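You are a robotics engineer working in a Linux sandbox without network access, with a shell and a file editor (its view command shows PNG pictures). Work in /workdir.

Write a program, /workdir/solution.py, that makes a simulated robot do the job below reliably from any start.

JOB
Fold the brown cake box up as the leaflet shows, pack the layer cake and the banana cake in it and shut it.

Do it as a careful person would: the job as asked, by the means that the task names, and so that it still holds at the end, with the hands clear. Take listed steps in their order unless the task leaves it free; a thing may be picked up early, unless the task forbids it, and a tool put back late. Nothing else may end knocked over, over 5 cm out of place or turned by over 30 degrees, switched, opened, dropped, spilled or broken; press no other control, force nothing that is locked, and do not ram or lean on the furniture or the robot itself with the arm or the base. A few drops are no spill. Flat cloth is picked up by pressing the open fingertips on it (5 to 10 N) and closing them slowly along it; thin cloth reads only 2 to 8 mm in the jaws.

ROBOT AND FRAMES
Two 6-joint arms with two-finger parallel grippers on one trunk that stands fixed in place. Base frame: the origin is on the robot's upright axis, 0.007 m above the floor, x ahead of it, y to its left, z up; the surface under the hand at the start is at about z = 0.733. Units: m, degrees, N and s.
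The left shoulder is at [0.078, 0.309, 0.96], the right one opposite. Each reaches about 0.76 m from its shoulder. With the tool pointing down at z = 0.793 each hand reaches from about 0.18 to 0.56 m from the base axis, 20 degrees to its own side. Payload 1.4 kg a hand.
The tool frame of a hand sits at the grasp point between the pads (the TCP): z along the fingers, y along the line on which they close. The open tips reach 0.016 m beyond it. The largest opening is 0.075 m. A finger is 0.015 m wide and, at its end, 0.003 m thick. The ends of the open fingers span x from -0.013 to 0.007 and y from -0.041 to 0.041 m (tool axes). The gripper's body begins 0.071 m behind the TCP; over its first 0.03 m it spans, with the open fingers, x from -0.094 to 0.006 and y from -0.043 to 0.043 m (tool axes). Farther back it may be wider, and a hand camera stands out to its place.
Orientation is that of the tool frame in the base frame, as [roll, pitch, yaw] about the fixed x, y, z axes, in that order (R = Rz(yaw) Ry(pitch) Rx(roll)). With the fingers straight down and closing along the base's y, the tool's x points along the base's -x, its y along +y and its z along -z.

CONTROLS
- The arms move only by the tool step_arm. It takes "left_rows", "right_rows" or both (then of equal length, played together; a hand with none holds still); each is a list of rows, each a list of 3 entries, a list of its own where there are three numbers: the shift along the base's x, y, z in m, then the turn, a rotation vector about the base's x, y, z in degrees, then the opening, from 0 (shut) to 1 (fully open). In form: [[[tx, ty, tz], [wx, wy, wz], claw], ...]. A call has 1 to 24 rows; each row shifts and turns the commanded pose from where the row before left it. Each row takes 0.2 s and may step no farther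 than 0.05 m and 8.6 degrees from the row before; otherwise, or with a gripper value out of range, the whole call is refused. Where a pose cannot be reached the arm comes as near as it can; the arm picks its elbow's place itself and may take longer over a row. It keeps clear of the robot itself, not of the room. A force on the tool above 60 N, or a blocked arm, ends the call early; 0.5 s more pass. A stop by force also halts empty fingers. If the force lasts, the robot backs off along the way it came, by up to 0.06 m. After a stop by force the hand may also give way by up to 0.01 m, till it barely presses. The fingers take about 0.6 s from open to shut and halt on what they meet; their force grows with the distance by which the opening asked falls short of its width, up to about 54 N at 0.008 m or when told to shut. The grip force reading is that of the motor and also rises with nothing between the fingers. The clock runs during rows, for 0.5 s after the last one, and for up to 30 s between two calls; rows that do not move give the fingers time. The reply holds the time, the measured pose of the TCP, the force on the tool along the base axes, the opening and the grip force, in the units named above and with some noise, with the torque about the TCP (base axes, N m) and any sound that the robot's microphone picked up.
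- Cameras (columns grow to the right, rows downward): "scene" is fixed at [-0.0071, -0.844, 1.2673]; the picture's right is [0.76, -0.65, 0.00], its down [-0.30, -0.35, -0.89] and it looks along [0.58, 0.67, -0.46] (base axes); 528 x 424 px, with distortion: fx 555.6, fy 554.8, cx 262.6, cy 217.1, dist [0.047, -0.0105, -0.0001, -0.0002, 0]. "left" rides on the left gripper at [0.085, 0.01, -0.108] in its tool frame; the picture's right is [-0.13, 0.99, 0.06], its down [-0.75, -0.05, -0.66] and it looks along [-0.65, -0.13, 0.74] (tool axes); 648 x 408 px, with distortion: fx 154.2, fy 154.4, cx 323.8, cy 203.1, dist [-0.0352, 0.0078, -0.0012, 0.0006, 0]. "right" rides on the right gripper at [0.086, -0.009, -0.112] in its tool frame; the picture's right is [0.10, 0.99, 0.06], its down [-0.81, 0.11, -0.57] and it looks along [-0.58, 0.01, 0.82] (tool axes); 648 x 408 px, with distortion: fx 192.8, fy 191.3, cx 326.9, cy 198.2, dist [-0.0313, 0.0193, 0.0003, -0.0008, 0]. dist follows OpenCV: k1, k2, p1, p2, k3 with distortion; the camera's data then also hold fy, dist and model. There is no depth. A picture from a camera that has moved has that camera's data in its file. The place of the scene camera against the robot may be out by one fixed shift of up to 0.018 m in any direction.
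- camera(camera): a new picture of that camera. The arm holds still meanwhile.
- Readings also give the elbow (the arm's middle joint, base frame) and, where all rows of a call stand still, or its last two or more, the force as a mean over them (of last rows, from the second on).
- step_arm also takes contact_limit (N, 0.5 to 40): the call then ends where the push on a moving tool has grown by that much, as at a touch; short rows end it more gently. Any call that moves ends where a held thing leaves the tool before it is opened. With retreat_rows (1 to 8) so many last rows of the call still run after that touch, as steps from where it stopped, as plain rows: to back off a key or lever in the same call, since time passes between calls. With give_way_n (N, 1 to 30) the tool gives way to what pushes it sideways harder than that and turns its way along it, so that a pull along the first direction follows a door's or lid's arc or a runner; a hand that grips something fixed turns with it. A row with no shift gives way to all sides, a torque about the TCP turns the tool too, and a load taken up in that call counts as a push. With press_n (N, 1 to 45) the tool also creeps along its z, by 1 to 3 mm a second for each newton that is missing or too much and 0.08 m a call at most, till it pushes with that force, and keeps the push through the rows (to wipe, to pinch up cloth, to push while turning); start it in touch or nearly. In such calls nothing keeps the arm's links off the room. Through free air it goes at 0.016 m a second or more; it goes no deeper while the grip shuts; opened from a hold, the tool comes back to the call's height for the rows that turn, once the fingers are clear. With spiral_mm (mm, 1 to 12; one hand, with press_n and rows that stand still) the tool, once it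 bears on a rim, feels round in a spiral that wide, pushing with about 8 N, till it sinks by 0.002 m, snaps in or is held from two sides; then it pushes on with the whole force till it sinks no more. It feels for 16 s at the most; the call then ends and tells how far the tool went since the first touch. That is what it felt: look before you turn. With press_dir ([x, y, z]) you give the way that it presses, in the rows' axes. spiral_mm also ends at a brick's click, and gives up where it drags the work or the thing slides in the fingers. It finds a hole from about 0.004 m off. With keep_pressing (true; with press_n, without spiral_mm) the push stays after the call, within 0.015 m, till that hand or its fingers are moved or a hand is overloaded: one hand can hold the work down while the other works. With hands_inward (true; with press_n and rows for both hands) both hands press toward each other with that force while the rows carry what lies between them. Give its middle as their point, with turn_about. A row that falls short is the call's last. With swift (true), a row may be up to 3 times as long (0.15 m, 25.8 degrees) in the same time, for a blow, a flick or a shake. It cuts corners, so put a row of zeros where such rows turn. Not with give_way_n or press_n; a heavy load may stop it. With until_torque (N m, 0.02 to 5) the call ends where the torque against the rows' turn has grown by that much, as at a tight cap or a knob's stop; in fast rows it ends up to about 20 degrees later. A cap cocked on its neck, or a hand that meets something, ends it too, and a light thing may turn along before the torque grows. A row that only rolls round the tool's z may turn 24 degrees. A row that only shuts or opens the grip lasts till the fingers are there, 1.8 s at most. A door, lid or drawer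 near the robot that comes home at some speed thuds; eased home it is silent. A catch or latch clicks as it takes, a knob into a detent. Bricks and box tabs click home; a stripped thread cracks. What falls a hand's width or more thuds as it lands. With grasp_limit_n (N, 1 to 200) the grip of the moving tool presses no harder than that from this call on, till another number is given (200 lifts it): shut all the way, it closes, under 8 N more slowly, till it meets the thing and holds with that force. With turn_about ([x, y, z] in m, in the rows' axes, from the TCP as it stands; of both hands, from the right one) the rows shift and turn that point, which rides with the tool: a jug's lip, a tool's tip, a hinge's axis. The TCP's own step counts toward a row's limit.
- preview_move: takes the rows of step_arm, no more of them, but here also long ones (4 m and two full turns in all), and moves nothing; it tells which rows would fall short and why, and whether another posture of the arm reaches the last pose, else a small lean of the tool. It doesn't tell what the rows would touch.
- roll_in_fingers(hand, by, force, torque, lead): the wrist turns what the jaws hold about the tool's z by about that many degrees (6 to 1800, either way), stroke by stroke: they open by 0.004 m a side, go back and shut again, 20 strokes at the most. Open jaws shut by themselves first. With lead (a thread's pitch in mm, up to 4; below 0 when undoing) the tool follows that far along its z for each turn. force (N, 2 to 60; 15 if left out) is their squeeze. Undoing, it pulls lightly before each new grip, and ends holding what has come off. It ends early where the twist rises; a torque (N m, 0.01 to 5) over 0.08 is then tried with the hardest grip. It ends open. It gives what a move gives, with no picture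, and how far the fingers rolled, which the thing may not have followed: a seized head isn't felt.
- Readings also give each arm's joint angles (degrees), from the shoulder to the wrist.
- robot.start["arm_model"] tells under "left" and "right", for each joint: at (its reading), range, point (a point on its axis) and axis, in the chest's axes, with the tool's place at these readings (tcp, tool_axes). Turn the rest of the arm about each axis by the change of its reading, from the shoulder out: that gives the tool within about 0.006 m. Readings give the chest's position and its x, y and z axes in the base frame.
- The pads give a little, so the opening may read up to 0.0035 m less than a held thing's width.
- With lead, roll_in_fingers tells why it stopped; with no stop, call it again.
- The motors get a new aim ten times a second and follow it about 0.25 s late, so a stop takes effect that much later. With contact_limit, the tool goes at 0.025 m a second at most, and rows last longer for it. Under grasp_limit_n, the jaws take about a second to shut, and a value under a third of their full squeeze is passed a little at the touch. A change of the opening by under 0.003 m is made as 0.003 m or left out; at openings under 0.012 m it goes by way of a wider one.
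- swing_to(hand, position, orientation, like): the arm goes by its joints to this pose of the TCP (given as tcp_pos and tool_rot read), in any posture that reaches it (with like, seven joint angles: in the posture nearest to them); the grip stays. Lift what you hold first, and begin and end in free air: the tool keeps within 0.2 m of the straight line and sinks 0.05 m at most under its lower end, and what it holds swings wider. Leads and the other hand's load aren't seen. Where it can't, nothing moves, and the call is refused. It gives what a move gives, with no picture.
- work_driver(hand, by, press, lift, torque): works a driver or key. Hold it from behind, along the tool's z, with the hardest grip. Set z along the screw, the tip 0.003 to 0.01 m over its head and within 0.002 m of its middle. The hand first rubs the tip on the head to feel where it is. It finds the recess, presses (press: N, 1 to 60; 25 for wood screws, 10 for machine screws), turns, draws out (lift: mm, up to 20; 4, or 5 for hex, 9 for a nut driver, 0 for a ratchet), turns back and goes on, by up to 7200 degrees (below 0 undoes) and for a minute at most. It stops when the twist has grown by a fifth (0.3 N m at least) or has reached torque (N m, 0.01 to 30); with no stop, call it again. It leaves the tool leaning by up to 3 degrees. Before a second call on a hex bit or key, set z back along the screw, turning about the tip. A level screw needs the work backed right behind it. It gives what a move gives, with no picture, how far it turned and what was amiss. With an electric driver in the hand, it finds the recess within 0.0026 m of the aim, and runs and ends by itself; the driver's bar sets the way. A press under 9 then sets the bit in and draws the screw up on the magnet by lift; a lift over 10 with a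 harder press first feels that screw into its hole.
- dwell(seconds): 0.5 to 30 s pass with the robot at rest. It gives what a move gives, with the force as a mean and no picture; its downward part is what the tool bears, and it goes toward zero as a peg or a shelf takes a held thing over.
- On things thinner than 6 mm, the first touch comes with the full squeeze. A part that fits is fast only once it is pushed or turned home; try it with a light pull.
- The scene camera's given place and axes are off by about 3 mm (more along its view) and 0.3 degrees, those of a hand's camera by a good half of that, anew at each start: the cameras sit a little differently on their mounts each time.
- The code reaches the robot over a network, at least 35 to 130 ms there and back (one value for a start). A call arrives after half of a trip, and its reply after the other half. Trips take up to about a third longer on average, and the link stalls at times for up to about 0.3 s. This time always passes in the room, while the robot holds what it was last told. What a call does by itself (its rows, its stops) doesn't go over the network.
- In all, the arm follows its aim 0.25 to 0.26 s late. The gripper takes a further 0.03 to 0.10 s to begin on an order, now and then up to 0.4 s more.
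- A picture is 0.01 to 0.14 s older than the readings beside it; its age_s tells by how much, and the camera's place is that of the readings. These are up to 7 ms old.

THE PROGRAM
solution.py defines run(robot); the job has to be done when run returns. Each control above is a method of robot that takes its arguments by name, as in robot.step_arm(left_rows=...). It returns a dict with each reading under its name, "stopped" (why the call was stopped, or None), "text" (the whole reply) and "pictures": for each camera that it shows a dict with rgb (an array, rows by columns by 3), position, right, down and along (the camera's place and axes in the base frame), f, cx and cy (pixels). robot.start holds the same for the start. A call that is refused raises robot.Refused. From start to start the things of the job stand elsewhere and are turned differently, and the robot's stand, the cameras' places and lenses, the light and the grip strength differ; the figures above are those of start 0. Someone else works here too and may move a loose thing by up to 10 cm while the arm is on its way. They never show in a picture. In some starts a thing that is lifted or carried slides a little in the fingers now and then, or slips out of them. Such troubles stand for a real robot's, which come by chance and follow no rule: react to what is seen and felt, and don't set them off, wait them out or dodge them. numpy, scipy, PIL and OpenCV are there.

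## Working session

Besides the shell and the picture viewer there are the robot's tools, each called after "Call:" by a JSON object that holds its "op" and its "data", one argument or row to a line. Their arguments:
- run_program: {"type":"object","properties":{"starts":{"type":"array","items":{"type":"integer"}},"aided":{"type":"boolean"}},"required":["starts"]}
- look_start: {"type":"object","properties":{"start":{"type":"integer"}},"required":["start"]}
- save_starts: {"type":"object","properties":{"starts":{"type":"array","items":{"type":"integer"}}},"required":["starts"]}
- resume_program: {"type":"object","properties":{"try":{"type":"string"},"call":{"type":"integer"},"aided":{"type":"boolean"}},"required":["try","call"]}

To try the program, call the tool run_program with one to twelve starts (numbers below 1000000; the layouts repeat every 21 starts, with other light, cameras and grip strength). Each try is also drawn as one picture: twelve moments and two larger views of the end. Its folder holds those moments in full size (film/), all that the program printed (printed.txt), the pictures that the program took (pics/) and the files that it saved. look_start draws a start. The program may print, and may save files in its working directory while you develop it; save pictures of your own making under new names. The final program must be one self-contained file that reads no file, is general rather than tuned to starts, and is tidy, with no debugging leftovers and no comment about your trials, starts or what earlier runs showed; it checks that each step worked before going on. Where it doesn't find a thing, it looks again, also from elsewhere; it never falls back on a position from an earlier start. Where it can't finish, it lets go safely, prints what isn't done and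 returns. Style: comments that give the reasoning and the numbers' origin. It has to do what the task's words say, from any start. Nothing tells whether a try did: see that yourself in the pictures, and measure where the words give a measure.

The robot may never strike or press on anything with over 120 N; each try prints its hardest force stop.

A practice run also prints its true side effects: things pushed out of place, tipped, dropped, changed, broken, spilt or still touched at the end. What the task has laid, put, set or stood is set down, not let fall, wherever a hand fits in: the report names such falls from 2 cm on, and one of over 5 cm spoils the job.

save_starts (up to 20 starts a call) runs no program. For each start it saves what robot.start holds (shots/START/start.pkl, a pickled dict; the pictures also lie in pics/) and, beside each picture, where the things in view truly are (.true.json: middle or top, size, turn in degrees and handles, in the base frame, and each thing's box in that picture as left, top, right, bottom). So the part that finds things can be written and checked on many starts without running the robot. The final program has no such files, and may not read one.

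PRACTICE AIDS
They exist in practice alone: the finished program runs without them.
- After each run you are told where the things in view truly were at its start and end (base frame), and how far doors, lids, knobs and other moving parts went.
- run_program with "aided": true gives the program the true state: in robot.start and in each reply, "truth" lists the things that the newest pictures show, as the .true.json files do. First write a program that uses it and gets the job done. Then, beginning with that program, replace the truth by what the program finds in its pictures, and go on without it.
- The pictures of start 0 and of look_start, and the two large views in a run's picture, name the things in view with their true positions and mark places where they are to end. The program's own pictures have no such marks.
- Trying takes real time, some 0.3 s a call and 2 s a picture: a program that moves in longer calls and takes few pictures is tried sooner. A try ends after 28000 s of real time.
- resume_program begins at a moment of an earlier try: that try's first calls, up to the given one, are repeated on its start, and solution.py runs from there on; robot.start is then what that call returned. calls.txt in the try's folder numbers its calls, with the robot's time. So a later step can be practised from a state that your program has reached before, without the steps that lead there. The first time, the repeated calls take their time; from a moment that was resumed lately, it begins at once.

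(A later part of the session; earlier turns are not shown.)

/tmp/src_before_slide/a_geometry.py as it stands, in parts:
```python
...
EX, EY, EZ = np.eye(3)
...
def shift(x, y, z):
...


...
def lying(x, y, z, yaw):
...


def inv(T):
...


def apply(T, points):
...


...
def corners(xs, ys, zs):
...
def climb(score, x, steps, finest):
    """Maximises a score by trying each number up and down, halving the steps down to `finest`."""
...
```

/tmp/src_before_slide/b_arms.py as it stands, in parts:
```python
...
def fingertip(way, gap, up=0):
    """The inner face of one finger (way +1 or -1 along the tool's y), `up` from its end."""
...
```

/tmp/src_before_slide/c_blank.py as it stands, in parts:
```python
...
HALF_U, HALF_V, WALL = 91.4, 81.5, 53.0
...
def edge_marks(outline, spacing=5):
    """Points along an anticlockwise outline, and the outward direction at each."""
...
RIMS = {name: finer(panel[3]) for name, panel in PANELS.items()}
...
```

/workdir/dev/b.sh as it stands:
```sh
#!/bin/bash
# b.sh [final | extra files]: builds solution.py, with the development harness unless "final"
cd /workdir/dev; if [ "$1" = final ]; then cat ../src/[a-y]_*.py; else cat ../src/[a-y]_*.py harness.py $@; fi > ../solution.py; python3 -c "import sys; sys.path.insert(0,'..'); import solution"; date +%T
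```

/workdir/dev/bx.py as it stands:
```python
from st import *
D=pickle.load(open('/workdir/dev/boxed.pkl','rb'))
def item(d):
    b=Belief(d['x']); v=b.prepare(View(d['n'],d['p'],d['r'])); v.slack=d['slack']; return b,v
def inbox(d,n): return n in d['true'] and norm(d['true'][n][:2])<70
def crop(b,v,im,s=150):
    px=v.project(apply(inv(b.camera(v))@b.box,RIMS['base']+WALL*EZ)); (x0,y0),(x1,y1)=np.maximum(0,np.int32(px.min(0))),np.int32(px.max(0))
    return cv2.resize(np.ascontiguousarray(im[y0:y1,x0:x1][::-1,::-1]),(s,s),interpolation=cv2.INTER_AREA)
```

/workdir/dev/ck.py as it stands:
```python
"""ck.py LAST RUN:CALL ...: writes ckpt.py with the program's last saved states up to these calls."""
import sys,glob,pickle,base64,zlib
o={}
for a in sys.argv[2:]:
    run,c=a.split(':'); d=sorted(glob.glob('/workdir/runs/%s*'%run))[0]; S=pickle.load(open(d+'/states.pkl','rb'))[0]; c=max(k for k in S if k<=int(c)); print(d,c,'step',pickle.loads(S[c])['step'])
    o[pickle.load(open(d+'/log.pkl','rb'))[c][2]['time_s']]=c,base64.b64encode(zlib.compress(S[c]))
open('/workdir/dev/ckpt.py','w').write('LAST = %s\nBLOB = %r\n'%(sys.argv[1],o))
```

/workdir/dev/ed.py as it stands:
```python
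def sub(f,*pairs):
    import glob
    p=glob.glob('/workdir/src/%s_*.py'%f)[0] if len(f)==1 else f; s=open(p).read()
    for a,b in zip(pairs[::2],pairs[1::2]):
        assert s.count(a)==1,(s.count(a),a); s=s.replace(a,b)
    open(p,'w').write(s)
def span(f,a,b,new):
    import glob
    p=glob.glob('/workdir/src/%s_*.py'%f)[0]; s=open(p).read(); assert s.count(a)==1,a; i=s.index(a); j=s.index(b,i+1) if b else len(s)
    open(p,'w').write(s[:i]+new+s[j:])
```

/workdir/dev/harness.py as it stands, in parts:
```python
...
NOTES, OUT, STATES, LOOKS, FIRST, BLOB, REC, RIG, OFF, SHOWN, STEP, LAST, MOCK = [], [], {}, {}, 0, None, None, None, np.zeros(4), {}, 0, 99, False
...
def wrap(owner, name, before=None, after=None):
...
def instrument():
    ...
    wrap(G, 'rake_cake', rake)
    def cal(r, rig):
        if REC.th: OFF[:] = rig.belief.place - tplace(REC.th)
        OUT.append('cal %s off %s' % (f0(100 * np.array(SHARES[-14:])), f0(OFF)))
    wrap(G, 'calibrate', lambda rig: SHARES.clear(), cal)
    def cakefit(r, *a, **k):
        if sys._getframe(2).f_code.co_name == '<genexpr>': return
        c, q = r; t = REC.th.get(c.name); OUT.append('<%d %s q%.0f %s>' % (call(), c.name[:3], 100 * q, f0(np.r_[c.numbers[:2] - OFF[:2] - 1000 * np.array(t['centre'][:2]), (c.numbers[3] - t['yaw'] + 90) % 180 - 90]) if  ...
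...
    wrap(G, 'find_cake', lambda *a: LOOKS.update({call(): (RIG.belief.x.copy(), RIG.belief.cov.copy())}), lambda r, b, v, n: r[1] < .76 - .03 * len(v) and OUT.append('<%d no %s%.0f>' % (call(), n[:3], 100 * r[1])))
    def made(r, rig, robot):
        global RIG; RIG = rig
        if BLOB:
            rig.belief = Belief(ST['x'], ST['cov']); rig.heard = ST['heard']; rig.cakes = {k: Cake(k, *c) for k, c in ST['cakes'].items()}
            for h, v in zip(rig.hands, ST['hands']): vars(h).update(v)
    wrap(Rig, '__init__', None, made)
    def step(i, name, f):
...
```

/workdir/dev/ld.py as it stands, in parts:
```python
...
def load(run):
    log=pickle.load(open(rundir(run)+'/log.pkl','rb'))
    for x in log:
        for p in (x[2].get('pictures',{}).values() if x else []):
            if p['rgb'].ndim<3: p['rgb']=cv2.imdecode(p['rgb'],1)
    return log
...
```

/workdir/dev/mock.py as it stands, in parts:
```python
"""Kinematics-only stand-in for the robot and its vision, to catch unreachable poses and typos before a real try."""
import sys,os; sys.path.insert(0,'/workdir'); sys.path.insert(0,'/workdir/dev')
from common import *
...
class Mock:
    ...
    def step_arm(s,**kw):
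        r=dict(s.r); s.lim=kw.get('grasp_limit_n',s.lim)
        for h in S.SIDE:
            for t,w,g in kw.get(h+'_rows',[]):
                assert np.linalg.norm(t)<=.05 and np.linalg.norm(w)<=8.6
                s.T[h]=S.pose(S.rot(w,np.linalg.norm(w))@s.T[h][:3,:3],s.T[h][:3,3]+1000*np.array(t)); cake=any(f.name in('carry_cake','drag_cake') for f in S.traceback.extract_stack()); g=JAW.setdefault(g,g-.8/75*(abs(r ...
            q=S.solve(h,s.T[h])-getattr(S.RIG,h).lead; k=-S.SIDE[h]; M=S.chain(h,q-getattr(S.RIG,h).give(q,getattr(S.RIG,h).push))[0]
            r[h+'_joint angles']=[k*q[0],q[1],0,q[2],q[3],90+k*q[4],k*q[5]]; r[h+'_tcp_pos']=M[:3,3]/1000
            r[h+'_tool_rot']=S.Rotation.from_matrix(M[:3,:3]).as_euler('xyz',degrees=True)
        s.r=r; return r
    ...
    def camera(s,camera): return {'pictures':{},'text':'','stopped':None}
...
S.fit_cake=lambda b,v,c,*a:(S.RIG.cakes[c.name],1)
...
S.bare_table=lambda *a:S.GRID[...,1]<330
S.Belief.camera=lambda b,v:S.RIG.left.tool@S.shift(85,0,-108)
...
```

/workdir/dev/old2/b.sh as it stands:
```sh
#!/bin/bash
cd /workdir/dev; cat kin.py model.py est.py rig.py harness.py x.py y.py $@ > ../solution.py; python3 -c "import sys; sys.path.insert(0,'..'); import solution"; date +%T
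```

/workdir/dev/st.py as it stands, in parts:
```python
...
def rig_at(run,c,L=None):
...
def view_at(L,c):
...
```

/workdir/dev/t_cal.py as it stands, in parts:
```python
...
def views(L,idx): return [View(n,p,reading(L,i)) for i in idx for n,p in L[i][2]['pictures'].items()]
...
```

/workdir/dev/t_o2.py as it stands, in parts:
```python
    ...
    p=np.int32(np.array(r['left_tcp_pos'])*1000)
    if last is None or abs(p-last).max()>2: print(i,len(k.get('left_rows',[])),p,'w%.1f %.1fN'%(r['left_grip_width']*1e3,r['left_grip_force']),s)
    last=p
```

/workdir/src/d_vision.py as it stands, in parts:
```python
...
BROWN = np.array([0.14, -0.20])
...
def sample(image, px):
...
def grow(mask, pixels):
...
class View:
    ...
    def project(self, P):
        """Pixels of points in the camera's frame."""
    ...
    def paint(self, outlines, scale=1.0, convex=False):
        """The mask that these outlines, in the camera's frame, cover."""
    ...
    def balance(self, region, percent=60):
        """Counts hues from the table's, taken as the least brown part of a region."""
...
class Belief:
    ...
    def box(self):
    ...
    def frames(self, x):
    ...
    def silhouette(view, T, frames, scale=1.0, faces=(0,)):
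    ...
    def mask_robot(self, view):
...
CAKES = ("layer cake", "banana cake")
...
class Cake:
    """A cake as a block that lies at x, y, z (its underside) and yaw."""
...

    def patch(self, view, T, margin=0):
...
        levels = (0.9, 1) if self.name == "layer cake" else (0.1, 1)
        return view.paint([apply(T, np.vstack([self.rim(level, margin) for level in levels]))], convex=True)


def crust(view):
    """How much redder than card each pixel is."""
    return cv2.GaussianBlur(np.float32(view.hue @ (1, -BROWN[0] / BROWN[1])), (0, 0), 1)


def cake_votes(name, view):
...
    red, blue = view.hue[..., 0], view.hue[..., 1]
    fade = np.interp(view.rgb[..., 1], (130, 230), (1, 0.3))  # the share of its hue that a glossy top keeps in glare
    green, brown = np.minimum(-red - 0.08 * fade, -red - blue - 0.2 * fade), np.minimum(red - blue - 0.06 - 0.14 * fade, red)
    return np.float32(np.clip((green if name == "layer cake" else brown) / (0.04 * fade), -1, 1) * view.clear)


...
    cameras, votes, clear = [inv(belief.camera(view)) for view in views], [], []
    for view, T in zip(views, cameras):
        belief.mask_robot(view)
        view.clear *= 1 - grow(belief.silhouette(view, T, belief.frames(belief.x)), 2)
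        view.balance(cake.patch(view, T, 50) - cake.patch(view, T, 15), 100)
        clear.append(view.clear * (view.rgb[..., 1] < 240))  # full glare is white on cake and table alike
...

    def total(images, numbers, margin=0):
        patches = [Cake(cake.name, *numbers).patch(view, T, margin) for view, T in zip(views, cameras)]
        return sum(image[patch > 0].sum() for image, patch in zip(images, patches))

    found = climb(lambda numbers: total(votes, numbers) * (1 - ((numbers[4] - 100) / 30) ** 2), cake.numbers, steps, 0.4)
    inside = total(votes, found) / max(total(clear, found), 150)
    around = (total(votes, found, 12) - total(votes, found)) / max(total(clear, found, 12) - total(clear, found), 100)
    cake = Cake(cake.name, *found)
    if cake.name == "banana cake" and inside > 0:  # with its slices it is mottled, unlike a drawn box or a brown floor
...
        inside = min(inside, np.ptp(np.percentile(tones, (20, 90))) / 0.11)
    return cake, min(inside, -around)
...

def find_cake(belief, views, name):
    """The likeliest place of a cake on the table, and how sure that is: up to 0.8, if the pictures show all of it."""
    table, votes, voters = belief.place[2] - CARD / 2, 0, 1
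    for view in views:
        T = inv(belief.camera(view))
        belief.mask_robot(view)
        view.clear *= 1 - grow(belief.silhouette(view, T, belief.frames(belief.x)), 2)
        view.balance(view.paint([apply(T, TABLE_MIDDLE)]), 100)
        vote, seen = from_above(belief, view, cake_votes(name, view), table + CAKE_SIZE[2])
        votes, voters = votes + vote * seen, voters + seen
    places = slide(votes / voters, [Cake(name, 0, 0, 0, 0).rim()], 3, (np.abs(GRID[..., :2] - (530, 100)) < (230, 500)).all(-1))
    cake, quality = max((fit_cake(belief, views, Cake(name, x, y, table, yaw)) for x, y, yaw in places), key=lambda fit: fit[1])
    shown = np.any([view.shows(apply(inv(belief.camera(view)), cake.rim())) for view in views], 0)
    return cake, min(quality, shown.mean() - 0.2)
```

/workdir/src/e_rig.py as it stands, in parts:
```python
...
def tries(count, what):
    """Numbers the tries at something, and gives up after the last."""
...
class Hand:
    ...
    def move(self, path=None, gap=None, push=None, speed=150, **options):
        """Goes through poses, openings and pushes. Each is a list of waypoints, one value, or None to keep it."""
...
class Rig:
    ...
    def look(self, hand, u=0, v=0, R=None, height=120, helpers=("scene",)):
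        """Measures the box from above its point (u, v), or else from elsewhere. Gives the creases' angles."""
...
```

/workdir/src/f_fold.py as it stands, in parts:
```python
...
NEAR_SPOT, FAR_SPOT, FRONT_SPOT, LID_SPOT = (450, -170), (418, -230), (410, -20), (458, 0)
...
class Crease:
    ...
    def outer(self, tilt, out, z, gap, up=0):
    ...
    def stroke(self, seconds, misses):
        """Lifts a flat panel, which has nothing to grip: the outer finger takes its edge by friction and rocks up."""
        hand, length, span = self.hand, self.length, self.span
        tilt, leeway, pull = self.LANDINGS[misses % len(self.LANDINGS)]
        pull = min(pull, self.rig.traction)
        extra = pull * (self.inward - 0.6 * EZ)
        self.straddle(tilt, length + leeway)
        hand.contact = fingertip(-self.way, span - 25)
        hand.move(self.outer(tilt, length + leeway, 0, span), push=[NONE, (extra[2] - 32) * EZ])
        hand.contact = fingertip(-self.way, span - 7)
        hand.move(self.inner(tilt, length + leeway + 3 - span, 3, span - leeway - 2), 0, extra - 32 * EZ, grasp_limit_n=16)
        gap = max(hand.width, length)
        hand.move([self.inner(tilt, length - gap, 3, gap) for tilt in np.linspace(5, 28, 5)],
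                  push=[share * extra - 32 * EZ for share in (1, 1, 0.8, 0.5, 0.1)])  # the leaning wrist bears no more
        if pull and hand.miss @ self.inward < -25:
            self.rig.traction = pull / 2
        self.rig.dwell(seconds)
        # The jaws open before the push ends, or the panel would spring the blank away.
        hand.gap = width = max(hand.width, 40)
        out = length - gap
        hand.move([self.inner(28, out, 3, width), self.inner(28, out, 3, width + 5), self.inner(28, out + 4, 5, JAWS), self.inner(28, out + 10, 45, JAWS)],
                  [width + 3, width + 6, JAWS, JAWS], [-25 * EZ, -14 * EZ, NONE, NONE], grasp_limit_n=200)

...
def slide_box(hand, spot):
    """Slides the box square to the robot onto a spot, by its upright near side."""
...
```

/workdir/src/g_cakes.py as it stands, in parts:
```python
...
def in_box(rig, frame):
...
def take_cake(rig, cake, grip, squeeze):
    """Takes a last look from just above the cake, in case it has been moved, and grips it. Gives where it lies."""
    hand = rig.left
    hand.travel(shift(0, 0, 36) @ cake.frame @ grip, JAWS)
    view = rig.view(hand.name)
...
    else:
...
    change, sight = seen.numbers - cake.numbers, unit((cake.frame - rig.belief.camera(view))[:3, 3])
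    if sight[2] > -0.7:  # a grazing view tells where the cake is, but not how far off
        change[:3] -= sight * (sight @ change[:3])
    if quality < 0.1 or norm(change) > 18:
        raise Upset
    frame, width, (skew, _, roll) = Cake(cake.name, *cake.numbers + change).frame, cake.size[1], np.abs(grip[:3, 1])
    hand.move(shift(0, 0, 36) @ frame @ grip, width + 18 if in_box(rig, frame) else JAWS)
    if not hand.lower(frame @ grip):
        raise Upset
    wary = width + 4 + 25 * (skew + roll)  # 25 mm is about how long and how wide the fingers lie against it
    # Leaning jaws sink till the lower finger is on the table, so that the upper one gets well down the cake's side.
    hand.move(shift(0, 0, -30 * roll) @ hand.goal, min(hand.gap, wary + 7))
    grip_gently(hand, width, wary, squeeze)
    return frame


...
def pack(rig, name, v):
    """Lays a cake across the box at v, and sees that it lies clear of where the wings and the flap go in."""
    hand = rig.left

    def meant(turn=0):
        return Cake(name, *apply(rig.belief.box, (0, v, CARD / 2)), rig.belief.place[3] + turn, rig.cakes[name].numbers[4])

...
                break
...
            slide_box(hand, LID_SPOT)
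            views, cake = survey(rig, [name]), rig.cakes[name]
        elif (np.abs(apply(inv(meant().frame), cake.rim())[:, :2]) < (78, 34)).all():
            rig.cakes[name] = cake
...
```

```bash
cd /workdir/dev; cat > /tmp/e3.py <<'EOF'
import sys; sys.path.insert(0,'/workdir/dev')
from ed import *
span('d','    def patch(self, view, T, margin=0, boxed=False):','def find_cake(','''    def patch(self, view, T, margin=0):
        """The pixels by which it is known: its top, and the banana cake's brown sides too."""
        levels = (0.9, 1) if self.name == "layer cake" else (0.1, 1)
        return view.paint([apply(T, np.vstack([self.rim(level, margin) for level in levels]))], convex=True)


def crust(view):
    """How much redder than card each pixel is."""
    return cv2.GaussianBlur(np.float32(view.hue @ (1, -BROWN[0] / BROWN[1])), (0, 0), 1)


def cake_votes(name, view):
    """1 where a pixel has the cake's colour, -1 where it has the table's. The line is drawn at a quarter of its depth of hue."""
    red, blue = view.hue[..., 0], view.hue[..., 1]
    fade = np.interp(view.rgb[..., 1], (130, 230), (1, 0.3))  # the share of its hue that a glossy top keeps in glare
    green, brown = np.minimum(-red - 0.08 * fade, -red - blue - 0.2 * fade), np.minimum(red - blue - 0.06 - 0.14 * fade, red)
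    return np.float32(np.clip((green if name == "layer cake" else brown) / (0.04 * fade), -1, 1) * view.clear)


def fit_cake(belief, views, cake, steps=(10, 10, 0, 8, 3)):
    """The cake moved to where the pictures show it on the table, and how well it stands out there (up to 1)."""
    cameras, votes, clear = [inv(belief.camera(view)) for view in views], [], []
    for view, T in zip(views, cameras):
        belief.mask_robot(view)
        view.clear *= 1 - grow(belief.silhouette(view, T, belief.frames(belief.x)), 2)
        view.balance(cake.patch(view, T, 50) - cake.patch(view, T, 15), 100)
        clear.append(view.clear * (view.rgb[..., 1] < 240))  # full glare is white on cake and table alike
        votes.append(cake_votes(cake.name, view) * clear[-1])

    def total(images, numbers, margin=0):
        patches = [Cake(cake.name, *numbers).patch(view, T, margin) for view, T in zip(views, cameras)]
        return sum(image[patch > 0].sum() for image, patch in zip(images, patches))

    found = climb(lambda numbers: total(votes, numbers) * (1 - ((numbers[4] - 100) / 30) ** 2), cake.numbers, steps, 0.4)
    inside = total(votes, found) / max(total(clear, found), 150)
    around = (total(votes, found, 12) - total(votes, found)) / max(total(clear, found, 12) - total(clear, found), 100)
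    cake = Cake(cake.name, *found)
    if cake.name == "banana cake" and inside > 0:  # with its slices it is mottled, unlike a drawn box or a brown floor
        tones = np.concatenate([crust(view)[cake.patch(view, T) * view.clear > 0] for view, T in zip(views, cameras)])
        inside = min(inside, np.ptp(np.percentile(tones, (20, 90))) / 0.11)
    return cake, min(inside, -around)


def fit_packed(belief, view, cake):
    """The same for a cake in the box. Against card its hue tells little, but its top is about twice as bright as the
    shaded floor around it. So it goes by the contrast along its rim: from 0.65 up, where bare card gives under 0.45."""
    belief.mask_robot(view)
    T = inv(belief.camera(view))
    mouth = view.clear * view.paint([apply(T @ belief.box, 0.92 * RIMS["base"] + WALL * EZ)])
    tone = np.float32(np.log2(view.rgb + 8) @ ((-1, 2, 0) if cake.name == "layer cake" else (2, -1, 0)))
    rim, outward = edge_marks(corners(*np.outer(cake.size[:2], (-0.5, 0.5)), cake.size[2:])[[0, 2, 3, 1]])
    bands = rim + np.array([-2, -5, -9, 2, 5, 9])[:, None, None] * outward

    def contrast(place):
        px = view.project(apply(T @ lying(*place), bands))
        step, seen = np.subtract(*np.split(sample(tone, px), 2)), np.multiply(*np.split(sample(mouth, px), 2))
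        return (seen * np.clip(step, -1, 1)).sum() / max(seen.sum(), 0.6 * seen.size)

    guesses = [cake.numbers[:4] + (x, y, 0, yaw) for x, y, yaw in itertools.product(range(-24, 25, 8), repeat=3)]
    place = climb(contrast, max(guesses, key=contrast), (4, 4, 0, 4), 0.4)
    return Cake(cake.name, *place, cake.numbers[4]), contrast(place)


''')
sub('g','''    seen, quality = fit_cake(rig.belief, [view], cake, (4, 4, 0, 3, 0), in_box(rig, cake.frame))
''','''    if in_box(rig, cake.frame):
        seen, quality = fit_packed(rig.belief, view, cake)
    else:
        seen, quality = fit_cake(rig.belief, [view], cake, (4, 4, 0, 3, 0))
''')
span('g','    for _ in tries(9, f"the {name} does not get','            slide_box(hand, LID_SPOT)','''    for i in tries(9, f"the {name} does not get into the box"):
        for u, v, height in ((0, 30, 120), (-40, 50, 160))[:i + 1]:  # once it may be there, a miss calls for a second look
            rig.look(hand, u, v, height=height)
            cake, contrast = fit_packed(rig.belief, rig.views[0], meant())
            if packed := i and contrast > 0.55:
                break
        if not packed:
''')
sub('/workdir/dev/harness.py',"wrap(G, 'fit_cake', None, cakefit)","wrap(G, 'fit_cake', None, cakefit); wrap(G, 'fit_packed', None, cakefit)")
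sub('/workdir/dev/mock.py',"S.bare_table=","S.fit_packed=lambda b,v,c:(S.RIG.cakes[c.name],1.0*S.in_box(S.RIG,S.RIG.cakes[c.name].frame))\nS.bare_table=")
EOF
python3 /tmp/e3.py; ./b.sh; ./py mock.py 8 | cut -c1-200
cat > t_b6.py <<'EOF'
from bx import *
R={}
for d in D:
    b,v=item(d)
    for n,vv in zip(CAKES,(-37,28)):
        if n=='banana cake' and not inbox(d,'layer cake'): continue
        here=inbox(d,n)
        k,q=fit_packed(b,v,Cake(n,*apply(b.box,(0,vv,1.5)),b.place[3],d['size'][n]))
        e=np.r_[k.numbers[:2]-b.place[:2]-d['true'][n][:2],(k.numbers[3]-d['true'][n][2]+90)%180-90] if here else np.zeros(3)
        ext=np.abs(apply(inv(b.box@shift(0,vv,0)),k.rim())[:,:2]).max(0)
        R.setdefault((n,here),[]).append((q,*e,*ext))
for k,r in R.items():
    a=np.array(r); print(' ',k,len(r),'q',(100*np.percentile(a[:,0],(0,5,50,95,100))).round(),*(['mean',a[:,1:].mean(0),'sd',a[:,1:].std(0),'max',np.abs(a[:,1:]).max(0)] if k[1] else []))
L=load('095_start78')
for c in (760,768,776,793,810):
    rig,L=rig_at('095_start78',c+3,L); v=view_at(L,c); b=rig.belief
    k,q=fit_packed(b,v,Cake('layer cake',*apply(b.box,(8,-30,1.5)),b.place[3]+5,rig.cakes['layer cake'].numbers[4])); print(k.numbers,'%.2f'%q,b.place)
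EOF
./py t_b6.py; ./py s.py 095 | sed 's/{[^}]*}//g' | cut -c1-620
```

```text
14:54:33
The box is folded, packed and shut.
8 837 145 CARRY:l:p25r0o0>600,170 cpu 7
  ('layer cake', np.False_) 55 q [22. 24. 30. 34. 35.]
  ('layer cake', np.True_) 157 q [ 70.  78.  96. 100. 100.] mean [ 0.9 -2.8  0.1 63.4 24.8] sd [2.  1.4 0.6 2.7 2. ] max [ 9.1  6.5  2.  72.7 29.7]
  ('banana cake', np.False_) 110 q [27. 28. 34. 42. 43.]
  ('banana cake', np.True_) 47 q [67. 74. 86. 92. 93.] mean [ 1.6 -0.7 -0.4 62.4 24.7] sd [2.  1.4 1.1 1.8 1.8] max [ 6.2  5.   4.  67.3 30.1]
[461.  -33.4 740.6   1.  101.5] 0.79 [464.2   4.1 739.1   0.5]
[460.5 -33.6 740.6   0.9 101.5] 0.78 [464.3   4.4 739.1   0.4]
[459.9 -34.1 740.6   0.4 101.5] 0.83 [464.6   4.3 739.1   0.4]
[462.7 -33.5 740.6   0.7 101.5] 0.83 [463.3   4.4 739.1   0.7]
[460.5 -34.2 740.6   0.6 101.5] 0.81 [463.7   4.2 739.1   0.6]
== 095_start71 cal95 9,-2,4,0 carr:lay587,175,748,0 s15 s24 U66 s16 s27 U65 U86 P84 P89 s86 s86 click roll:FR=90 TO=82 IN=97 s20 s30 U66 P101 s18 U63 P95 s18 s31 U66 {592 right hand out of reach, : row 14 (row 14: the arm would meet the other arm; short by 0.005 m and 2.0 deg lift:LI=3 FL=66 <622 99,99,94 -1,0,0> <628 94,96 -5,2,1> carr:lay438,-25,751,0 carr:ban441,37,751,0 <760 100,99,97 -2,-1,0> tuck:BA=88 <826 99,95,99 -3,-2,0 LI~99 FL~73> | ['#9'] ns89 fs88 ffe89 fbe90 nfe91 nbe90 TO82 IN97 FR90 fw101 nw95 FL86 LI94 BA88
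== 095_start72 cal91 -13,-1,3,0 carr:ban610,217,752,0 carr:lay613,306,752,0 s16 s28 U63 s17 s26 U64 U85 P79 P88 s88 s88 click roll:TO=80 IN=99 s19 s30 U65 P103 s17 s27 U66 P97 s18 s30 U66 {704 right hand out of reach, : row 14 (row 14: the arm would meet the other arm; short by 0.007 m and 2.0 deg lift:LI=-1 FL=66 <733 93,94,92 -2,-2,0> carr:lay469,-34,755,0 carr:ban472,31,755,0 <858 88,91,99 -1,-1,0> tuck:BA=88 <928 91,99,98 -2,-4,-1 BA~98 LI~80 FL~92> | ['#9'] ns91 fs89 ffe91 fbe90 nfe90 nbe91 TO80 IN99 FR90 fw103 nw97 FL90 LI91 BA88
== 095_start73 cal28 -2,-2,1,-1 carr:lay603,171,749,0 <96 ban q16 26,12,-2> carr:ban603,275,749,0 {160 right hand out of reach, : row 12 (row 12: the arm would meet the robot's body; short by 0.007 m and 3.0  {167 right hand out of reach, : row 14 (row 14: the arm would meet the robot's body; short by 0.004 m and 1.0  {168 right hand out of reach, : row 1 (row 1: the arm would meet the robot's body; short by 0.01 m and 2.0 deg s16 {173 right hand out of reach, : row 6 (row 6: the arm would meet the robot's body; short by 0.004 m and 1.0 de {179 right hand out of reach, : row 14 (row 14: the arm would meet the rob
== 095_start74 cal95 7,1,2,1 s14 s23 U61 <147 99,99 -6,-4,0> s19 <161 99,99 -6,-5,0 fs~14 ffe~4 fbe~4> s30 <174 100,100 -7,-5,0 fs~27 ffe~4> U63 U82 U84 P86 <317 73,75 -3,-2,0> <350 71,91 0,-1,0> s88 <371 70,91 1,-1,0 TO~8> s88 <383 72,88 1,-2,0 TO~13> click roll:TO=81 IN=98 box407,-16,749,2 <439 75,84 -5,-6,0> s22 <453 92,89 -6,-7,0 fw~19> s34 <467 99,80 -6,-7,-1 fw~31> U62 P100 s16 s25 U66 P98 P99 <602 98,92 -4,-5,-1> s- <616 98,94 -4,-5,-1> s- <630 97,94 -5,-4,-1> s- s16 <655 94,96 -3,-5,-1> s23 U66 lift:LI=-1 FL=66 <726 95,95,90 0,-2,0> carr:lay448,-31,766,0 carr:ban450,35,766,0 <845 91,96,92 0,-5,0> tuck: <9
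== 095_start75 cal93 1,-2,0,0 carr:lay595,306,753,0 carr:ban600,172,753,0 s7 s16 s23 U64 s14 s22 U62 U86 P80 P86 s2 s3 roll:FR=90 IN=100 <521 82,96 5,2,-1 FR~93 TO~62 IN~85> click <532 92,94 5,5,-1 fs~93> s14 s22 U60 <587 84,97 3,5,-1> P90 P102 s14 s22 U66 P88 P97 s3 s15 s24 U0 lift:LI=5 FL=62 <798 96,94,96 1,0,0> carr:lay458,-32,756,0 carr:ban462,34,756,0 <929 95,92,98 1,-4,0> tuck: <998 98,97,97 -2,-3,0 BA~99 LI~79 FL~98> | ['#9'] ns90 fs90 ffe90 fbe89 nfe90 nbe90 TO89 IN90 FR90 fw102 nw97 FL89 LI91 BA90
== 095_start76 cal60 -6,-3,0,0 <42 no ban66> carr:ban607,261,752,0 carr:lay615,156,752,0 s17 s28 U65 s17 s28 U65 U86 P87 s87 s87 click roll:TO=80 IN=99 s18 s30 U64 P100 s16 s28 U66 P96 s20 U64 lift:LI=4 FL=64 <738 91,95,91 1,-1,-1> carr:lay459,-26,755,0 carr:ban462,38,755,0 <879 86,93,92 2,-2,0> tuck: <947 81,92,92 -3,-4,0 BA~97 LI~80 FL~95> | ['#9'] ns88 fs90 ffe91 fbe92 nfe92 nbe90 TO80 IN99 FR90 fw100 nw96 FL89 LI91 BA90
== 095_start77 cal95 -5,3,0,0 carr:ban601,168,758,0 carr:lay598,270,758,0 s16 s27 U66 s17 s27 U63 U86 P86 s- s- s- s- s- s- s88 s88 <491 95,99 5,2,0 TO~15> click roll:FR=90 TO=80 IN=99 s19 s30 U66 P101 s17 s29 U66 P95 s17 s29 U66 {726 right hand out of reach, : row 14 (row 14: the arm would meet the other arm; short by 0.005 m and 2.0 deg lift:LI=4 FL=66 <756 97,93,90 0,0,0> carr:lay461,-39,761,0 carr:ban464,29,761,0 <889 96,97,94 0,0,0> tuck: <954 97,99,98 -3,-2,0 BA~93 LI~94> | ['#9'] ns88 fs90 ffe91 fbe91 nfe91 nbe90 TO80 IN99 FR90 fw101 nw95 FL90 LI91 BA90
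== 095_start78 cal68 -1,2,1,0 <42 no lay66> carr:ban607,165,751,0 <87 no lay66> carr:lay614,253,751,0 s15 s24 U66 s- s- s16 s24 U66 U84 P86 <357 73,94 -1,2,0> <390 62,100,82 -2,3,-1> s88 roll:FR=90 IN=102 <465 84,85 5,1,0 TO~56 IN~80> click s- s- s18 s25 U66 P102 s16 s22 U66 P96 s17 s29 U66 lift:LI=2 FL=66 <702 95,94,90 -2,-1,1> carr:lay464,-36,754,0 <757 lay q40 25,-5,13> <765 lay q41 26,-4,13> <773 lay q43 27,-2,11> <781 lay q47 26,-2,12> <789 lay q45 27,-1,12> <798 lay q49 25,-1,11> <806 lay q36 29,-4,14> <815 lay q43 23,-3,12> | ['#6'] ns87 fs90 ffe90 fbe88 nfe89 nbe90 TO90 IN89 FR90 fw102 nw96 FL66 LI5 BA40
== 095_start79 cal42 18,3,-1,0 <42 no lay63> <44 no lay59> <46 no lay63> carr:lay582,255,763,0 s11 s21 U66 s11 s19 s25 U62 U86 P84 P86 P90 s0 click roll:FR=90 IN=98 s16 s26 U1 P98 s15 s24 U66 P98 s17 s28 U0 lift:LI=10 FL=58 <729 95,97,86 -2,0,0> carr:lay431,-36,766,0 carr:ban436,27,766,0 <852 94,98,92 -1,0,1> tuck: <920 81,92,84 -5,-2,1 BA~97 LI~81 FL~96> | ['#9'] ns90 fs90 ffe90 fbe90 nfe88 nbe90 TO80 IN98 FR90 fw98 nw98 FL88 LI92 BA90
== 095_start80 cal44 -9,7,-1,0 carr:ban619,144,748,0 carr:lay600,250,748,0 s17 s29 U64 s17 s28 U66 U88 P88 s86 s86 click roll:TO=82 IN=97 s20 s32 U66 P102 s17 s28 U65 P98 s17 s31 U66 lift:LI=5 FL=66 <684 99,97,96 -4,0,0> carr:lay468,-42,751,0 carr:ban474,26,751,0 <810 99,93,96 -4,-2,0> <833 73,96 -5,-1,0> tuck:BA=88 <875 97,99,99 -7,0,0 FL~84> | ['#9'] ns91 fs90 ffe90 fbe90 nfe88 nbe90 TO82 IN97 FR90 fw102 nw98 FL89 LI91 BA88
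== 095_start81 cal64 9,3,1,1 <46 ban q46 -2,-8,0> carr:lay593,149,762,0 ban423,110,762,0 carr:ban599,284,762,0 s16 s25 U65 s11 s22 <237 FAIL 0,78,0,5,17,35,31 11,-2,-1> U63 U86 P84 s1 s1 click roll:FR=90 TO=81 IN=98 <493 100,68 -5,-3,-1> s18 s29 <521 98,76 -5,-3,0> U57 P102 s18 s29 U66 P96 <649 93,82 -5,-5,-1> s15 <663 90,85 -5,-5,-1> s25 <676 83,88 -6,-1,0> U66 <690 87,81 -7,-3,-1> lift:LI=4 FL=66 <729 94,87,76 -3,-1,-1> carr:lay450,-33,765,0 carr:ban452,35,765,0 <850 ban q2 -1,-7,0> <857 no ban-12> <860 no ban18> <863 no ban28> <865 no ban26> <867 no ban18> <869 no ban13> <871 no ban22> <873 no ban22> <875 no b
== 095_start82 cal0 -8,2,-3,0 <42 no lay47> carr:lay603,153,763,0 carr:ban617,239,763,0 {171 right hand out of reach, : row 14 (row 14: the arm would meet the robot's body; short by 0.005 m and 1.0  {172 right hand out of reach, : row 1 (row 1: the arm would meet the robot's body; short by 0.009 m and 2.0 de s16 {185 right hand out of reach, : row 1 (row 1: the arm would meet the robot's body; short by 0.008 m and 2.0 de s27 U66 s16 s26 U63 U87 P88 s87 s86 click roll:TO=80 IN=99 s18 s29 U64 P101 s18 U64 P97 s18 s30 U66 lift:LI=4 FL=66 <709 93,93,91 -2,0,0> carr:box467,6,748,0 lay463,-32,766,0 carr:ban466,36,766,0
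```

```bash
cd /workdir/dev; sed 's/LEFT //g' ../runs/095_start77/notes.txt | grep '#4 done' | cut -c1-900; cat tr.py | head -30; sed 's/LEFT //g' ../runs/095_start81/notes.txt | grep '237 FAIL' | cut -c1-500
```

```text
[540] <382 100,95 4,2,0> hold:  () stroke:  <404 100,97 3,2,0> () stroke:  <416 99,97 3,3,0> () stroke:  <430 100,97 3,2,0> () stroke:  <443 99,97 3,2,0> () stroke:  <455 98,97 4,2,0> () stroke:  <467 100,97 4,2,0> (ffe=95 TO=12 IN=24) stroke: ffe=88 TO=0 IN=8 <479 96,97 4,1,0 TO~8> (ffe=95 TO=10 IN=35) stroke: fs=88 ffe=88 TO=1 IN=15 <491 95,99 5,2,0 TO~15> swing_up: nfe=91 FR=90 TO=47 IN=35 (ns=90 fs=90 ffe=91 TO=97 IN=29) set_top: ns=88 FR=87 TO=72 IN=21 {534 heard: click, click} roll_in: FR=90 TO=80 IN=99  #4 done
"""tr.py RUN hand a b key...: the fingertips in the box's frame (by the calibration and the true box), with forces"""
from ld import *
run,h,a,b=sys.argv[1:5]; L=load(run); S,K=pickle.load(open(rundir(run)+'/states.pkl','rb')); a,b=int(a),int(b)
c=min(k for k in S if k>=a) if max(S)>=a else max(S); st=pickle.loads(S[c]); B=Belief(st['x'],st['cov']); look=max([k for k in K if k<=c]+[min(S)])
th={}; ref=None
for i,x in enumerate(L[:b]):
    if not x: continue
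    n,k,r=x; th.update({x['name'].replace('brown cake box ',''):x for x in r.get('truth',[])})
    if i==min(look,a) and th: ref=tplace(th)
    if i<a or h+'_grip_width' not in r: continue
    d=tplace(th)-ref if th else np.zeros(4); q=read_joints(h,r); F=np.array(r[h+'_wrist_force']); T,pts,ax=chain(h,q)
    give=np.degrees(np.cross(ax,apply(T,TIP)-pts)@-F/STIFFNESS); box=lying(*(B.place+d*[1,1,0,1]))
    T=inv(box)@B.correction(h,q,slack=-FLEX*give)@read_pose(h,r); w=r[h+'_grip_width']*1e3; rows=k.get(h+'_rows'); f=lambda v:','.join('%d'%x for x in np.round(v))
    print(i,'%d g%.0f'%(len(rows),rows[-1][2]*75) if rows else n[:2],'w%.0f %.0fN'%(w,r[h+'_grip_force']),f(apply(T,fingertip(1,w))),f(apply(T,fingertip(-1,w))),'F',f(-F@box[:3,:3]),'|',*['%.1f'%th[TK[x]]['now'] for x in sys.argv[5:] if th],'d'+f(d) if abs(d).max()>1.5 else '','STOP' if r['stopped'] else '')
[250] stroke: fs=22 box390,-239,748,-1 <237 FAIL 0,78,0,5,17,35,31 11,-2,-1> <240 100,89 -1,-2,0> <250 97,92 1,0,-1> box414,-232,748,0
```

```bash
cd /workdir/dev; ./py tr.py 095_start77 left 390 476 top inner | grep -A1 -B2 ' g0 ' | awk '/--/{next} {print}' | cut -c1-90 | awk 'NR<=200' | python3 -c "
import sys
L=[l.rstrip() for l in sys.stdin]
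for i,l in enumerate(L):
    if ' g0 ' in l and ' g0 ' not in L[i-1]: print(L[i-1]); print(l); print(L[i+1]); print()
"; python3 - <<'EOF'
import glob,re,os
for d in sorted(glob.glob('/workdir/runs/*')):
    if int(os.path.basename(d).split('_')[0])>=86 and os.path.exists(d+'/notes.txt'):
        for l in open(d+'/notes.txt'):
            if '#4 done' in l: print(os.path.basename(d).replace('start',''),l.count('stroke:'),l.count('roll_in:'),l.count('press_top:'),end=' | ')
EOF
```

```text
396 14 g75 w74 0N -12,200,3 -12,126,5 F 1,0,-30 | 0.2 0.0
397 1 g0 w72 14N -11,196,4 -10,123,7 F 1,2,-29 | 0.3 0.0
398 5 g0 w48 0N -16,172,34 -16,129,12 F 4,-2,-29 | 0.4 0.0

408 14 g75 w74 0N -12,198,2 -11,124,5 F 0,1,-29 | 0.4 0.0
409 1 g0 w73 10N -11,196,2 -11,123,5 F -1,2,-30 | 0.4 0.0
410 5 g0 w40 0N -15,165,30 -15,129,12 F 3,-1,-30 | 0.4 -0.1

422 14 g75 w75 0N -11,198,4 -11,123,6 F 0,2,-29 | 0.4 -0.1
423 1 g0 w74 13N -11,198,2 -12,124,5 F -1,3,-30 | 0.4 -0.1
424 6 g0 w48 0N -12,168,33 -12,126,11 F -1,1,-29 | 0.4 -0.1

435 15 g75 w75 0N -14,202,1 -14,127,3 F 0,1,-30 | 0.4 -0.1
436 2 g0 w73 10N -14,199,2 -14,126,4 F 1,-1,-30 | 0.4 -0.1
437 5 g0 w19 0N -16,149,19 -16,131,11 F 4,-1,-26 | 0.4 -0.1

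447 15 g75 w74 0N -9,195,2 -9,121,5 F -3,5,-32 | 0.4 -0.1
448 2 g0 w74 15N -14,198,2 -15,124,4 F 0,-2,-33 | 0.4 -0.1
449 6 g0 w44 0N -17,168,33 -17,128,12 F 3,-2,-29 | 0.5 -0.4

459 17 g75 w75 0N -10,201,3 -10,126,5 F -3,3,-35 | 0.5 -0.4
460 4 g0 w72 10N -15,202,2 -15,130,3 F -1,-7,-34 | 0.5 -0.4
461 7 g0 w44 0N -21,173,34 -21,134,13 F 7,-3,-30 | 0.8 -0.6

471 16 g75 w74 0N -11,198,2 -11,124,4 F -2,0,-32 | 0.8 -0.6
472 3 g0 w68 16N -12,194,3 -12,126,4 F -1,-5,-31 | 0.8 -0.6
473 6 g0 w62 10N -12,186,42 -13,131,12 F 1,-2,-29 | 14.1 23.4

087_53 2 1 0 | 090_54 1 1 0 | 090_60 2 1 0 | 090_61 2 1 0 | 090_62 2 1 0 | 090_64 1 1 0 | 090_65 1 1 0 | 090_66 5 1 0 | 090_68 1 1 0 | 091_45 2 2 0 | 091_53 3 2 0 | 091_64 2 1 1 | 091_67 2 2 0 | 091_69 1 1 0 | 091_70 2 1 0 | 095_71 2 1 0 | 095_72 2 1 0 | 095_73 1 1 0 | 095_74 2 1 0 | 095_75 2 1 1 | 095_76 2 1 0 | 095_77 8 1 0 | 095_78 1 1 1 | 095_79 1 1 0 | 095_80 2 1 0 | 095_81 2 1 0 | 095_82 2 1 0 | 
```

```bash
cd /workdir/dev; cat > t_s2.py <<'EOF'
from ld import *
import os,re
for d in sorted(glob.glob('/workdir/runs/09[0-9]*'))+sorted(glob.glob('/workdir/runs/1*')):
    if len(sys.argv)>1 and not any(a in d for a in sys.argv[1:]): continue
    if not os.path.exists(d+'/log.pkl'): continue
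    L=pickle.load(open(d+'/log.pkl','rb')); o=[]
    for i,x in enumerate(L):
        if x and x[1].get('grasp_limit_n')==16:
            h='left' if 'left_rows' in x[1] else 'right'; w=lambda j:1000*L[j][2][h+'_grip_width']; F=lambda j:L[j][2][h+'_grip_force']
            j=i+1
            while j<len(L)-1 and L[j][0]!='dwell' and j<i+6: j+=1
            if L[j][0]!='dwell': continue
            o.append('%s%.0f%s'%('L'*(h=='left'),w(i-1)-w(i),'' if F(j)>2 and w(j)>40 else 'x'))
    if o: print(os.path.basename(d).replace('start',''),*o)
EOF
./py t_s2.py
```

```text
090_45 10 16 14 11 15 8 18 13 10x 11x 9x 11x 18x 9x 17x
090_54 11 13 6x 8x 11x 5x 18 15 13 14 L7 5 7 11 11 8 7x
090_60 7 5 6 8 L2 L4 3 2x 8 10 4x 9 12
090_61 8 9 10x 6x 11 14x L8x L8 6 9x 11 10 9 7
090_62 13 10 4x 7 L6 L9 3 6x 12 9 8 5x
090_64 5 8 5 5 L4 4 6 1x 14 4 9 3
090_65 9x 8 8 10 L8 7 2 7 6 5
090_66 10 4 6 6 L3x L2x L4x L1x L10 5 7 8 11 1x 4x 1x 4
090_67 10 14 16 11 13 16 8 11 14 9x 13x 9x 9x 11x 11x 12x
090_68 10 4 6 6 L8 4 4 9 4 7
090_69 7 7 12 10 7 7 10 11 10 9 7 9 14 11 9 13
091_45 11 11 6 9 L3 L5 6 7 9 10 3 3
091_53 9 8 10x 14x 8x 13 14x 18 25 L4x L8 L10 10x 8x 5x 15x 8 10x 14x 11x 16x 9 10 11 8x 7 7 25x
091_64 6 7 4 5 L4 L1 4 2 11 5 3x 0x 1x 0 1
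091_67 11 8 6 8 L5 L5 3 5 9 10 7 8
091_69 6 9 5 7 L4 5 6 7 8 6
091_70 5 10 6 8 L3 L5 3 5 11 8 5 6
095_71 9 11 5 8 L5 L3 3 6 8 5 4
095_72 7 6 6 9 L5 L5 4 6 8 8 6 7
095_73 9 7 4 6 L5 4 3 3x 2x 9 6 6
095_74 14 13 5 8 L4 L3 0 6 11 11 7x 1x 1x 0 0
095_75 14x 14 8 6 10 L7 L8 7 12 9 14 7x 5 7
095_76 5 5 3 5 L3 L4 5 4 8 9 4
095_77 5 5 6 8 L2x L1x L1x L2x L0x L3x L6 L5 3 8 8 8 8 6
095_78 9 7 4x 2x 9 5 L9 1x 4x 5 5 7 5 7 6
095_79 5x 8 8x 7 11 L7 5 7x 10 9 5 6x
095_80 6 7 6 6 L5 L4 2 7 6 10 7 3
095_81 4 5 8x 5 L6 L6 1 6x 6 7 9 10
095_82 7 7 6 7 L1 L4 6 7 6 7 7
```

```bash
cd /workdir/dev; cat > /tmp/e4.py <<'EOF'
import sys; sys.path.insert(0,'/workdir/dev')
from ed import *
sub('f','''        hand.contact = fingertip(-self.way, span - 7)
''','''        hand.contact, landed = fingertip(-self.way, span - 7), hand.width
''','''        gap = max(hand.width, length)
''','''        for eased in (27, 23, 19):  # pads with a good grip can stall on the table before they get to the edge
            if hand.width > landed - leeway:
                hand.move(push=[extra - eased * EZ, extra - eased * EZ, extra - 32 * EZ])
        gap = max(hand.width, length)
''')
EOF
python3 /tmp/e4.py; ./py ck.py 4 095_start77:380; ./b.sh ckpt.py
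```

```text
/workdir/runs/095_start77 378 step 4
14:58:43
```

Call:
{"op": "resume_program", "data": {
  "try": "095_start77",
  "call": 378,
  "aided": true
}}

```text
start 77: the program ran to its end; ended at 755 s after 90 calls; force stops 0; side effects: none; picture: runs/096_start77/film.png
truly, at the start (base frame, m): brown cake box middle [0.421, -0.283, 0.743], turned 138.0 degrees; layer cake middle [0.476, -0.013, 0.758], turned -19.0 degrees; brown cake box inside top [0.42, -0.284, 0.744], turned 138.0 degrees; banana cake middle [0.69, 0.215, 0.758], turned 175.0 degrees; brown cake box right side middle [0.334, -0.203, 0.743], turned to 0.0 degrees (shut 90.0, open 0.0); brown cake box right back ear middle [0.261, -0.283, 0.743], turned to 0.0 degrees (shut 90.0, open 0.0); brown cake box right front ear middle [0.406, -0.124, 0.743], turned to -0.0 degrees (shut 90.0, open 0.0); brown cake box back wall middle [0.348, -0.363, 0.743], turned to -0.0 degrees (shut 90.0, open 0.0); brown cake box front wall middle [0.494, -0.202, 0.743], turned to -0.0 degrees (shut 90.0, open 0.0); brown cake box right lid wing middle [0.197, -0.369, 0.743], turned to 0.0 degrees (shut 90.0, open 0.0); brown cake box wall top middle [0.514, -0.18, 0.743], turned to -0.0 degrees (shut 90.0, open 0.0); brown cake box lid middle [0.279, -0.439, 0.743], turned to -0.0 degrees (shut 90.0, open 0.0); brown cake box inner wall middle [0.534, -0.159, 0.743], turned to -0.0 degrees (shut 90.0, open 0.0); brown cake box left side middle [0.508, -0.362, 0.743], turned to -0.0 degrees (shut 90.0, open 0.0); brown cake box left back ear middle [0.436, -0.442, 0.743], turned to 0.0 degrees (shut 90.0, open 0.0); brown cake box left front ear middle [0.581, -0.282, 0.743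], turned to -0.0 degrees (shut 90.0, open 0.0)
truly, at the end (base frame, m): brown cake box middle [0.42, -0.02, 0.743], turned -179.0 degrees; layer cake middle [0.598, 0.27, 0.758], turned -3.0 degrees; brown cake box inside top [0.42, -0.022, 0.744], turned -179.0 degrees; banana cake middle [0.601, 0.168, 0.758], turned 167.0 degrees; brown cake box lid flap middle [0.426, -0.33, 0.743], turned to 0.0 degrees (shut 90.0, open 0.0); brown cake box right lid wing middle [0.317, -0.236, 0.743], turned to 0.4 degrees (shut 90.0, open 0.0); brown cake box lid middle [0.424, -0.231, 0.743], turned to -0.0 degrees (shut 90.0, open 0.0); brown cake box right front ear middle [0.356, 0.057, 0.77], turned to 89.6 degrees (shut 90.0, open 0.0); brown cake box wall top middle [0.419, 0.059, 0.796], turned to 82.3 degrees (shut 90.0, open 0.0); brown cake box front wall middle [0.419, 0.062, 0.769], turned to 89.5 degrees (shut 90.0, open 0.0); brown cake box left lid wing middle [0.531, -0.233, 0.743], turned to 0.2 degrees (shut 90.0, open 0.0); brown cake box inner wall middle [0.419, 0.055, 0.771], turned to 96.9 degrees (shut 90.0, open 0.0); brown cake box left front ear middle [0.482, 0.059, 0.77], turned to 89.6 degrees (shut 90.0, open 0.0); brown cake box back wall middle [0.422, -0.128, 0.743], turned to -0.0 degrees (shut 90.0, open 0.0); brown cake box right back ear middle [0.359, -0.099, 0.77], turned to 90.2 degrees (shut 90.0, open 0.0); brown cake box right side middle [0.328, -0.022, 0.769], turned to 88.9 degrees (shut 90.0, open 0.0)
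truly, parts that move: brown cake box right side turns from 90 (shut) to 0 (open) degrees: 0 at the start, 0 to 145.5 on the way, 88.9 at the end; brown cake box right back ear turns from 90 (shut) to 0 (open) degrees: 0 at the start, -25.7 to 153.2 on the way, 90.2 at the end; brown cake box right front ear turns from 90 (shut) to 0 (open) degrees: -0 at the start, -25.7 to 148.7 on the way, 89.6 at the end; brown cake box back wall turns from 90 (shut) to 0 (open) degrees: -0 at the start, -0.9 to 0.4 on the way, -0 at the end; brown cake box front wall turns from 90 (shut) to 0 (open) degrees: -0 at the start, -1.4 to 90.5 on the way, 89.5 at the end; brown cake box right lid wing turns from 90 (shut) to 0 (open) degrees: 0 at the start, 0 to 0.4 on the way, 0.4 at the end; brown cake box wall top turns from 90 (shut) to 0 (open) degrees: -0 at the start, -0 to 98.2 on the way, 82.3 at the end; brown cake box lid turns from 90 (shut) to 0 (open) degrees: -0 at the start, -0.1 to 0.3 on the way, -0 at the end
The box is folded, packed and shut.
```

```bash
cd /workdir/dev; sed 's/LEFT //g' ../runs/096_start77/notes.txt | cut -c1-600; ./py tr.py 096_start77 left 395 420 top inner | cut -c1-90
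```

```text
[464] <382 97,96 4,1,0> hold:  (ffe=95 TO=14 IN=21) stroke: ffe=88 TO=1 IN=7 <401 98,98 5,0,0 TO~8> (ffe=93 TO=13 IN=30) stroke: ffe=88 TO=2 IN=12 <415 99,98 5,1,0 TO~14> swing_up: nfe=91 FR=90 TO=51 IN=31 (ns=90 ffe=90 TO=97 IN=27) set_top: FR=87 TO=81 IN=20 {457 heard: click, click} roll_in: FR=90 IN=97  #4 done
[468] END  cpu 2
395 5 g0 w64 11N -12,187,42 -13,131,12 F 0,-2,-29 | 16.0 20.6  
396 dw w58 11N -12,186,40 -13,136,12 F 1,0,-29 | 13.6 21.4  
397 16 g75 w73 0N -5,200,78 -4,135,43 F -3,3,1 | 1.4 6.7  
398 2 g75 w73 0N -11,204,110 -11,139,74 F 2,-1,1 | 1.4 6.7  
399 4 g75 w73 0N 39,257,104 39,184,106 F -5,1,0 | 1.4 6.7  
402 3 g75 w73 0N -3,193,76 -3,120,79 F -5,2,0 | 1.4 6.7  
403 3 g75 w73 0N -18,199,8 -18,125,10 F 6,-3,-1 | 1.4 6.7  
404 1 g75 w73 0N -2,192,3 -2,119,7 F -6,3,2 | 1.4 6.7  
405 1 g75 w73 0N -16,197,3 -16,124,5 F 4,-1,2 | 1.4 6.7  
406 1 g75 w73 0N -10,196,4 -10,123,6 F 0,0,1 | 1.4 6.7  
407 14 g75 w73 0N -2,195,5 -2,122,7 F -4,2,-28 | 1.4 6.7  
408 1 g0 w69 16N -4,191,4 -4,123,7 F -3,2,-27 | 1.4 6.7  
409 5 g0 w61 9N -4,182,40 -4,127,11 F -4,1,-28 | 14.9 29.8  
410 dw w58 11N -6,184,39 -6,134,11 F -3,0,-28 | 13.2 30.3  
411 16 g75 w74 0N -1,199,80 0,133,45 F -4,2,2 | 1.7 12.4  
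412 2 g75 w74 0N -11,203,115 -12,138,78 F 6,-3,1 | 1.7 12.4  
413 4 g75 w74 0N 46,258,103 46,183,105 F -9,2,0 | 1.7 12.4  
416 9 g0 w0 43N -4,211,114 -4,211,114 F 0,0,-1 | 1.7 12.4  
417 1 g0 w0 44N -1,213,105 -1,213,105 F -6,-3,2 | 1.7 12.4  
418 1 g0 w0 44N -7,211,106 -7,211,106 F 0,0,1 | 1.7 12.4  
419 1 g0 w0 43N -2,213,108 -2,213,108 F -4,-1,2 | 1.7 12.4  
```

```bash
cd /workdir/dev; ./py tr.py 096_start77 left 391 396 top inner | cut -c1-90; ./b.sh; ./py mock.py 5 | cut -c1-200
```

```text
391 3 g75 w74 0N -14,199,7 -14,124,10 F 3,-1,-1 | 0.0 0.0  
392 14 g75 w74 0N -12,199,3 -12,125,5 F 0,0,-29 | 0.2 0.0  
393 1 g0 w72 10N -10,195,4 -10,124,6 F -1,2,-30 | 0.3 0.0  
394 5 g0 w68 13N -7,191,4 -7,123,7 F -3,3,-29 | 0.3 0.0  
395 5 g0 w64 11N -12,187,42 -13,131,12 F 0,-2,-29 | 16.0 20.6  
15:21:04
The box is folded, packed and shut.
5 905 149 CARRY:l:p20r0o0>600,275 DRAG:b:p40r25o-20>641,128(0,15,-90) cpu 9
```

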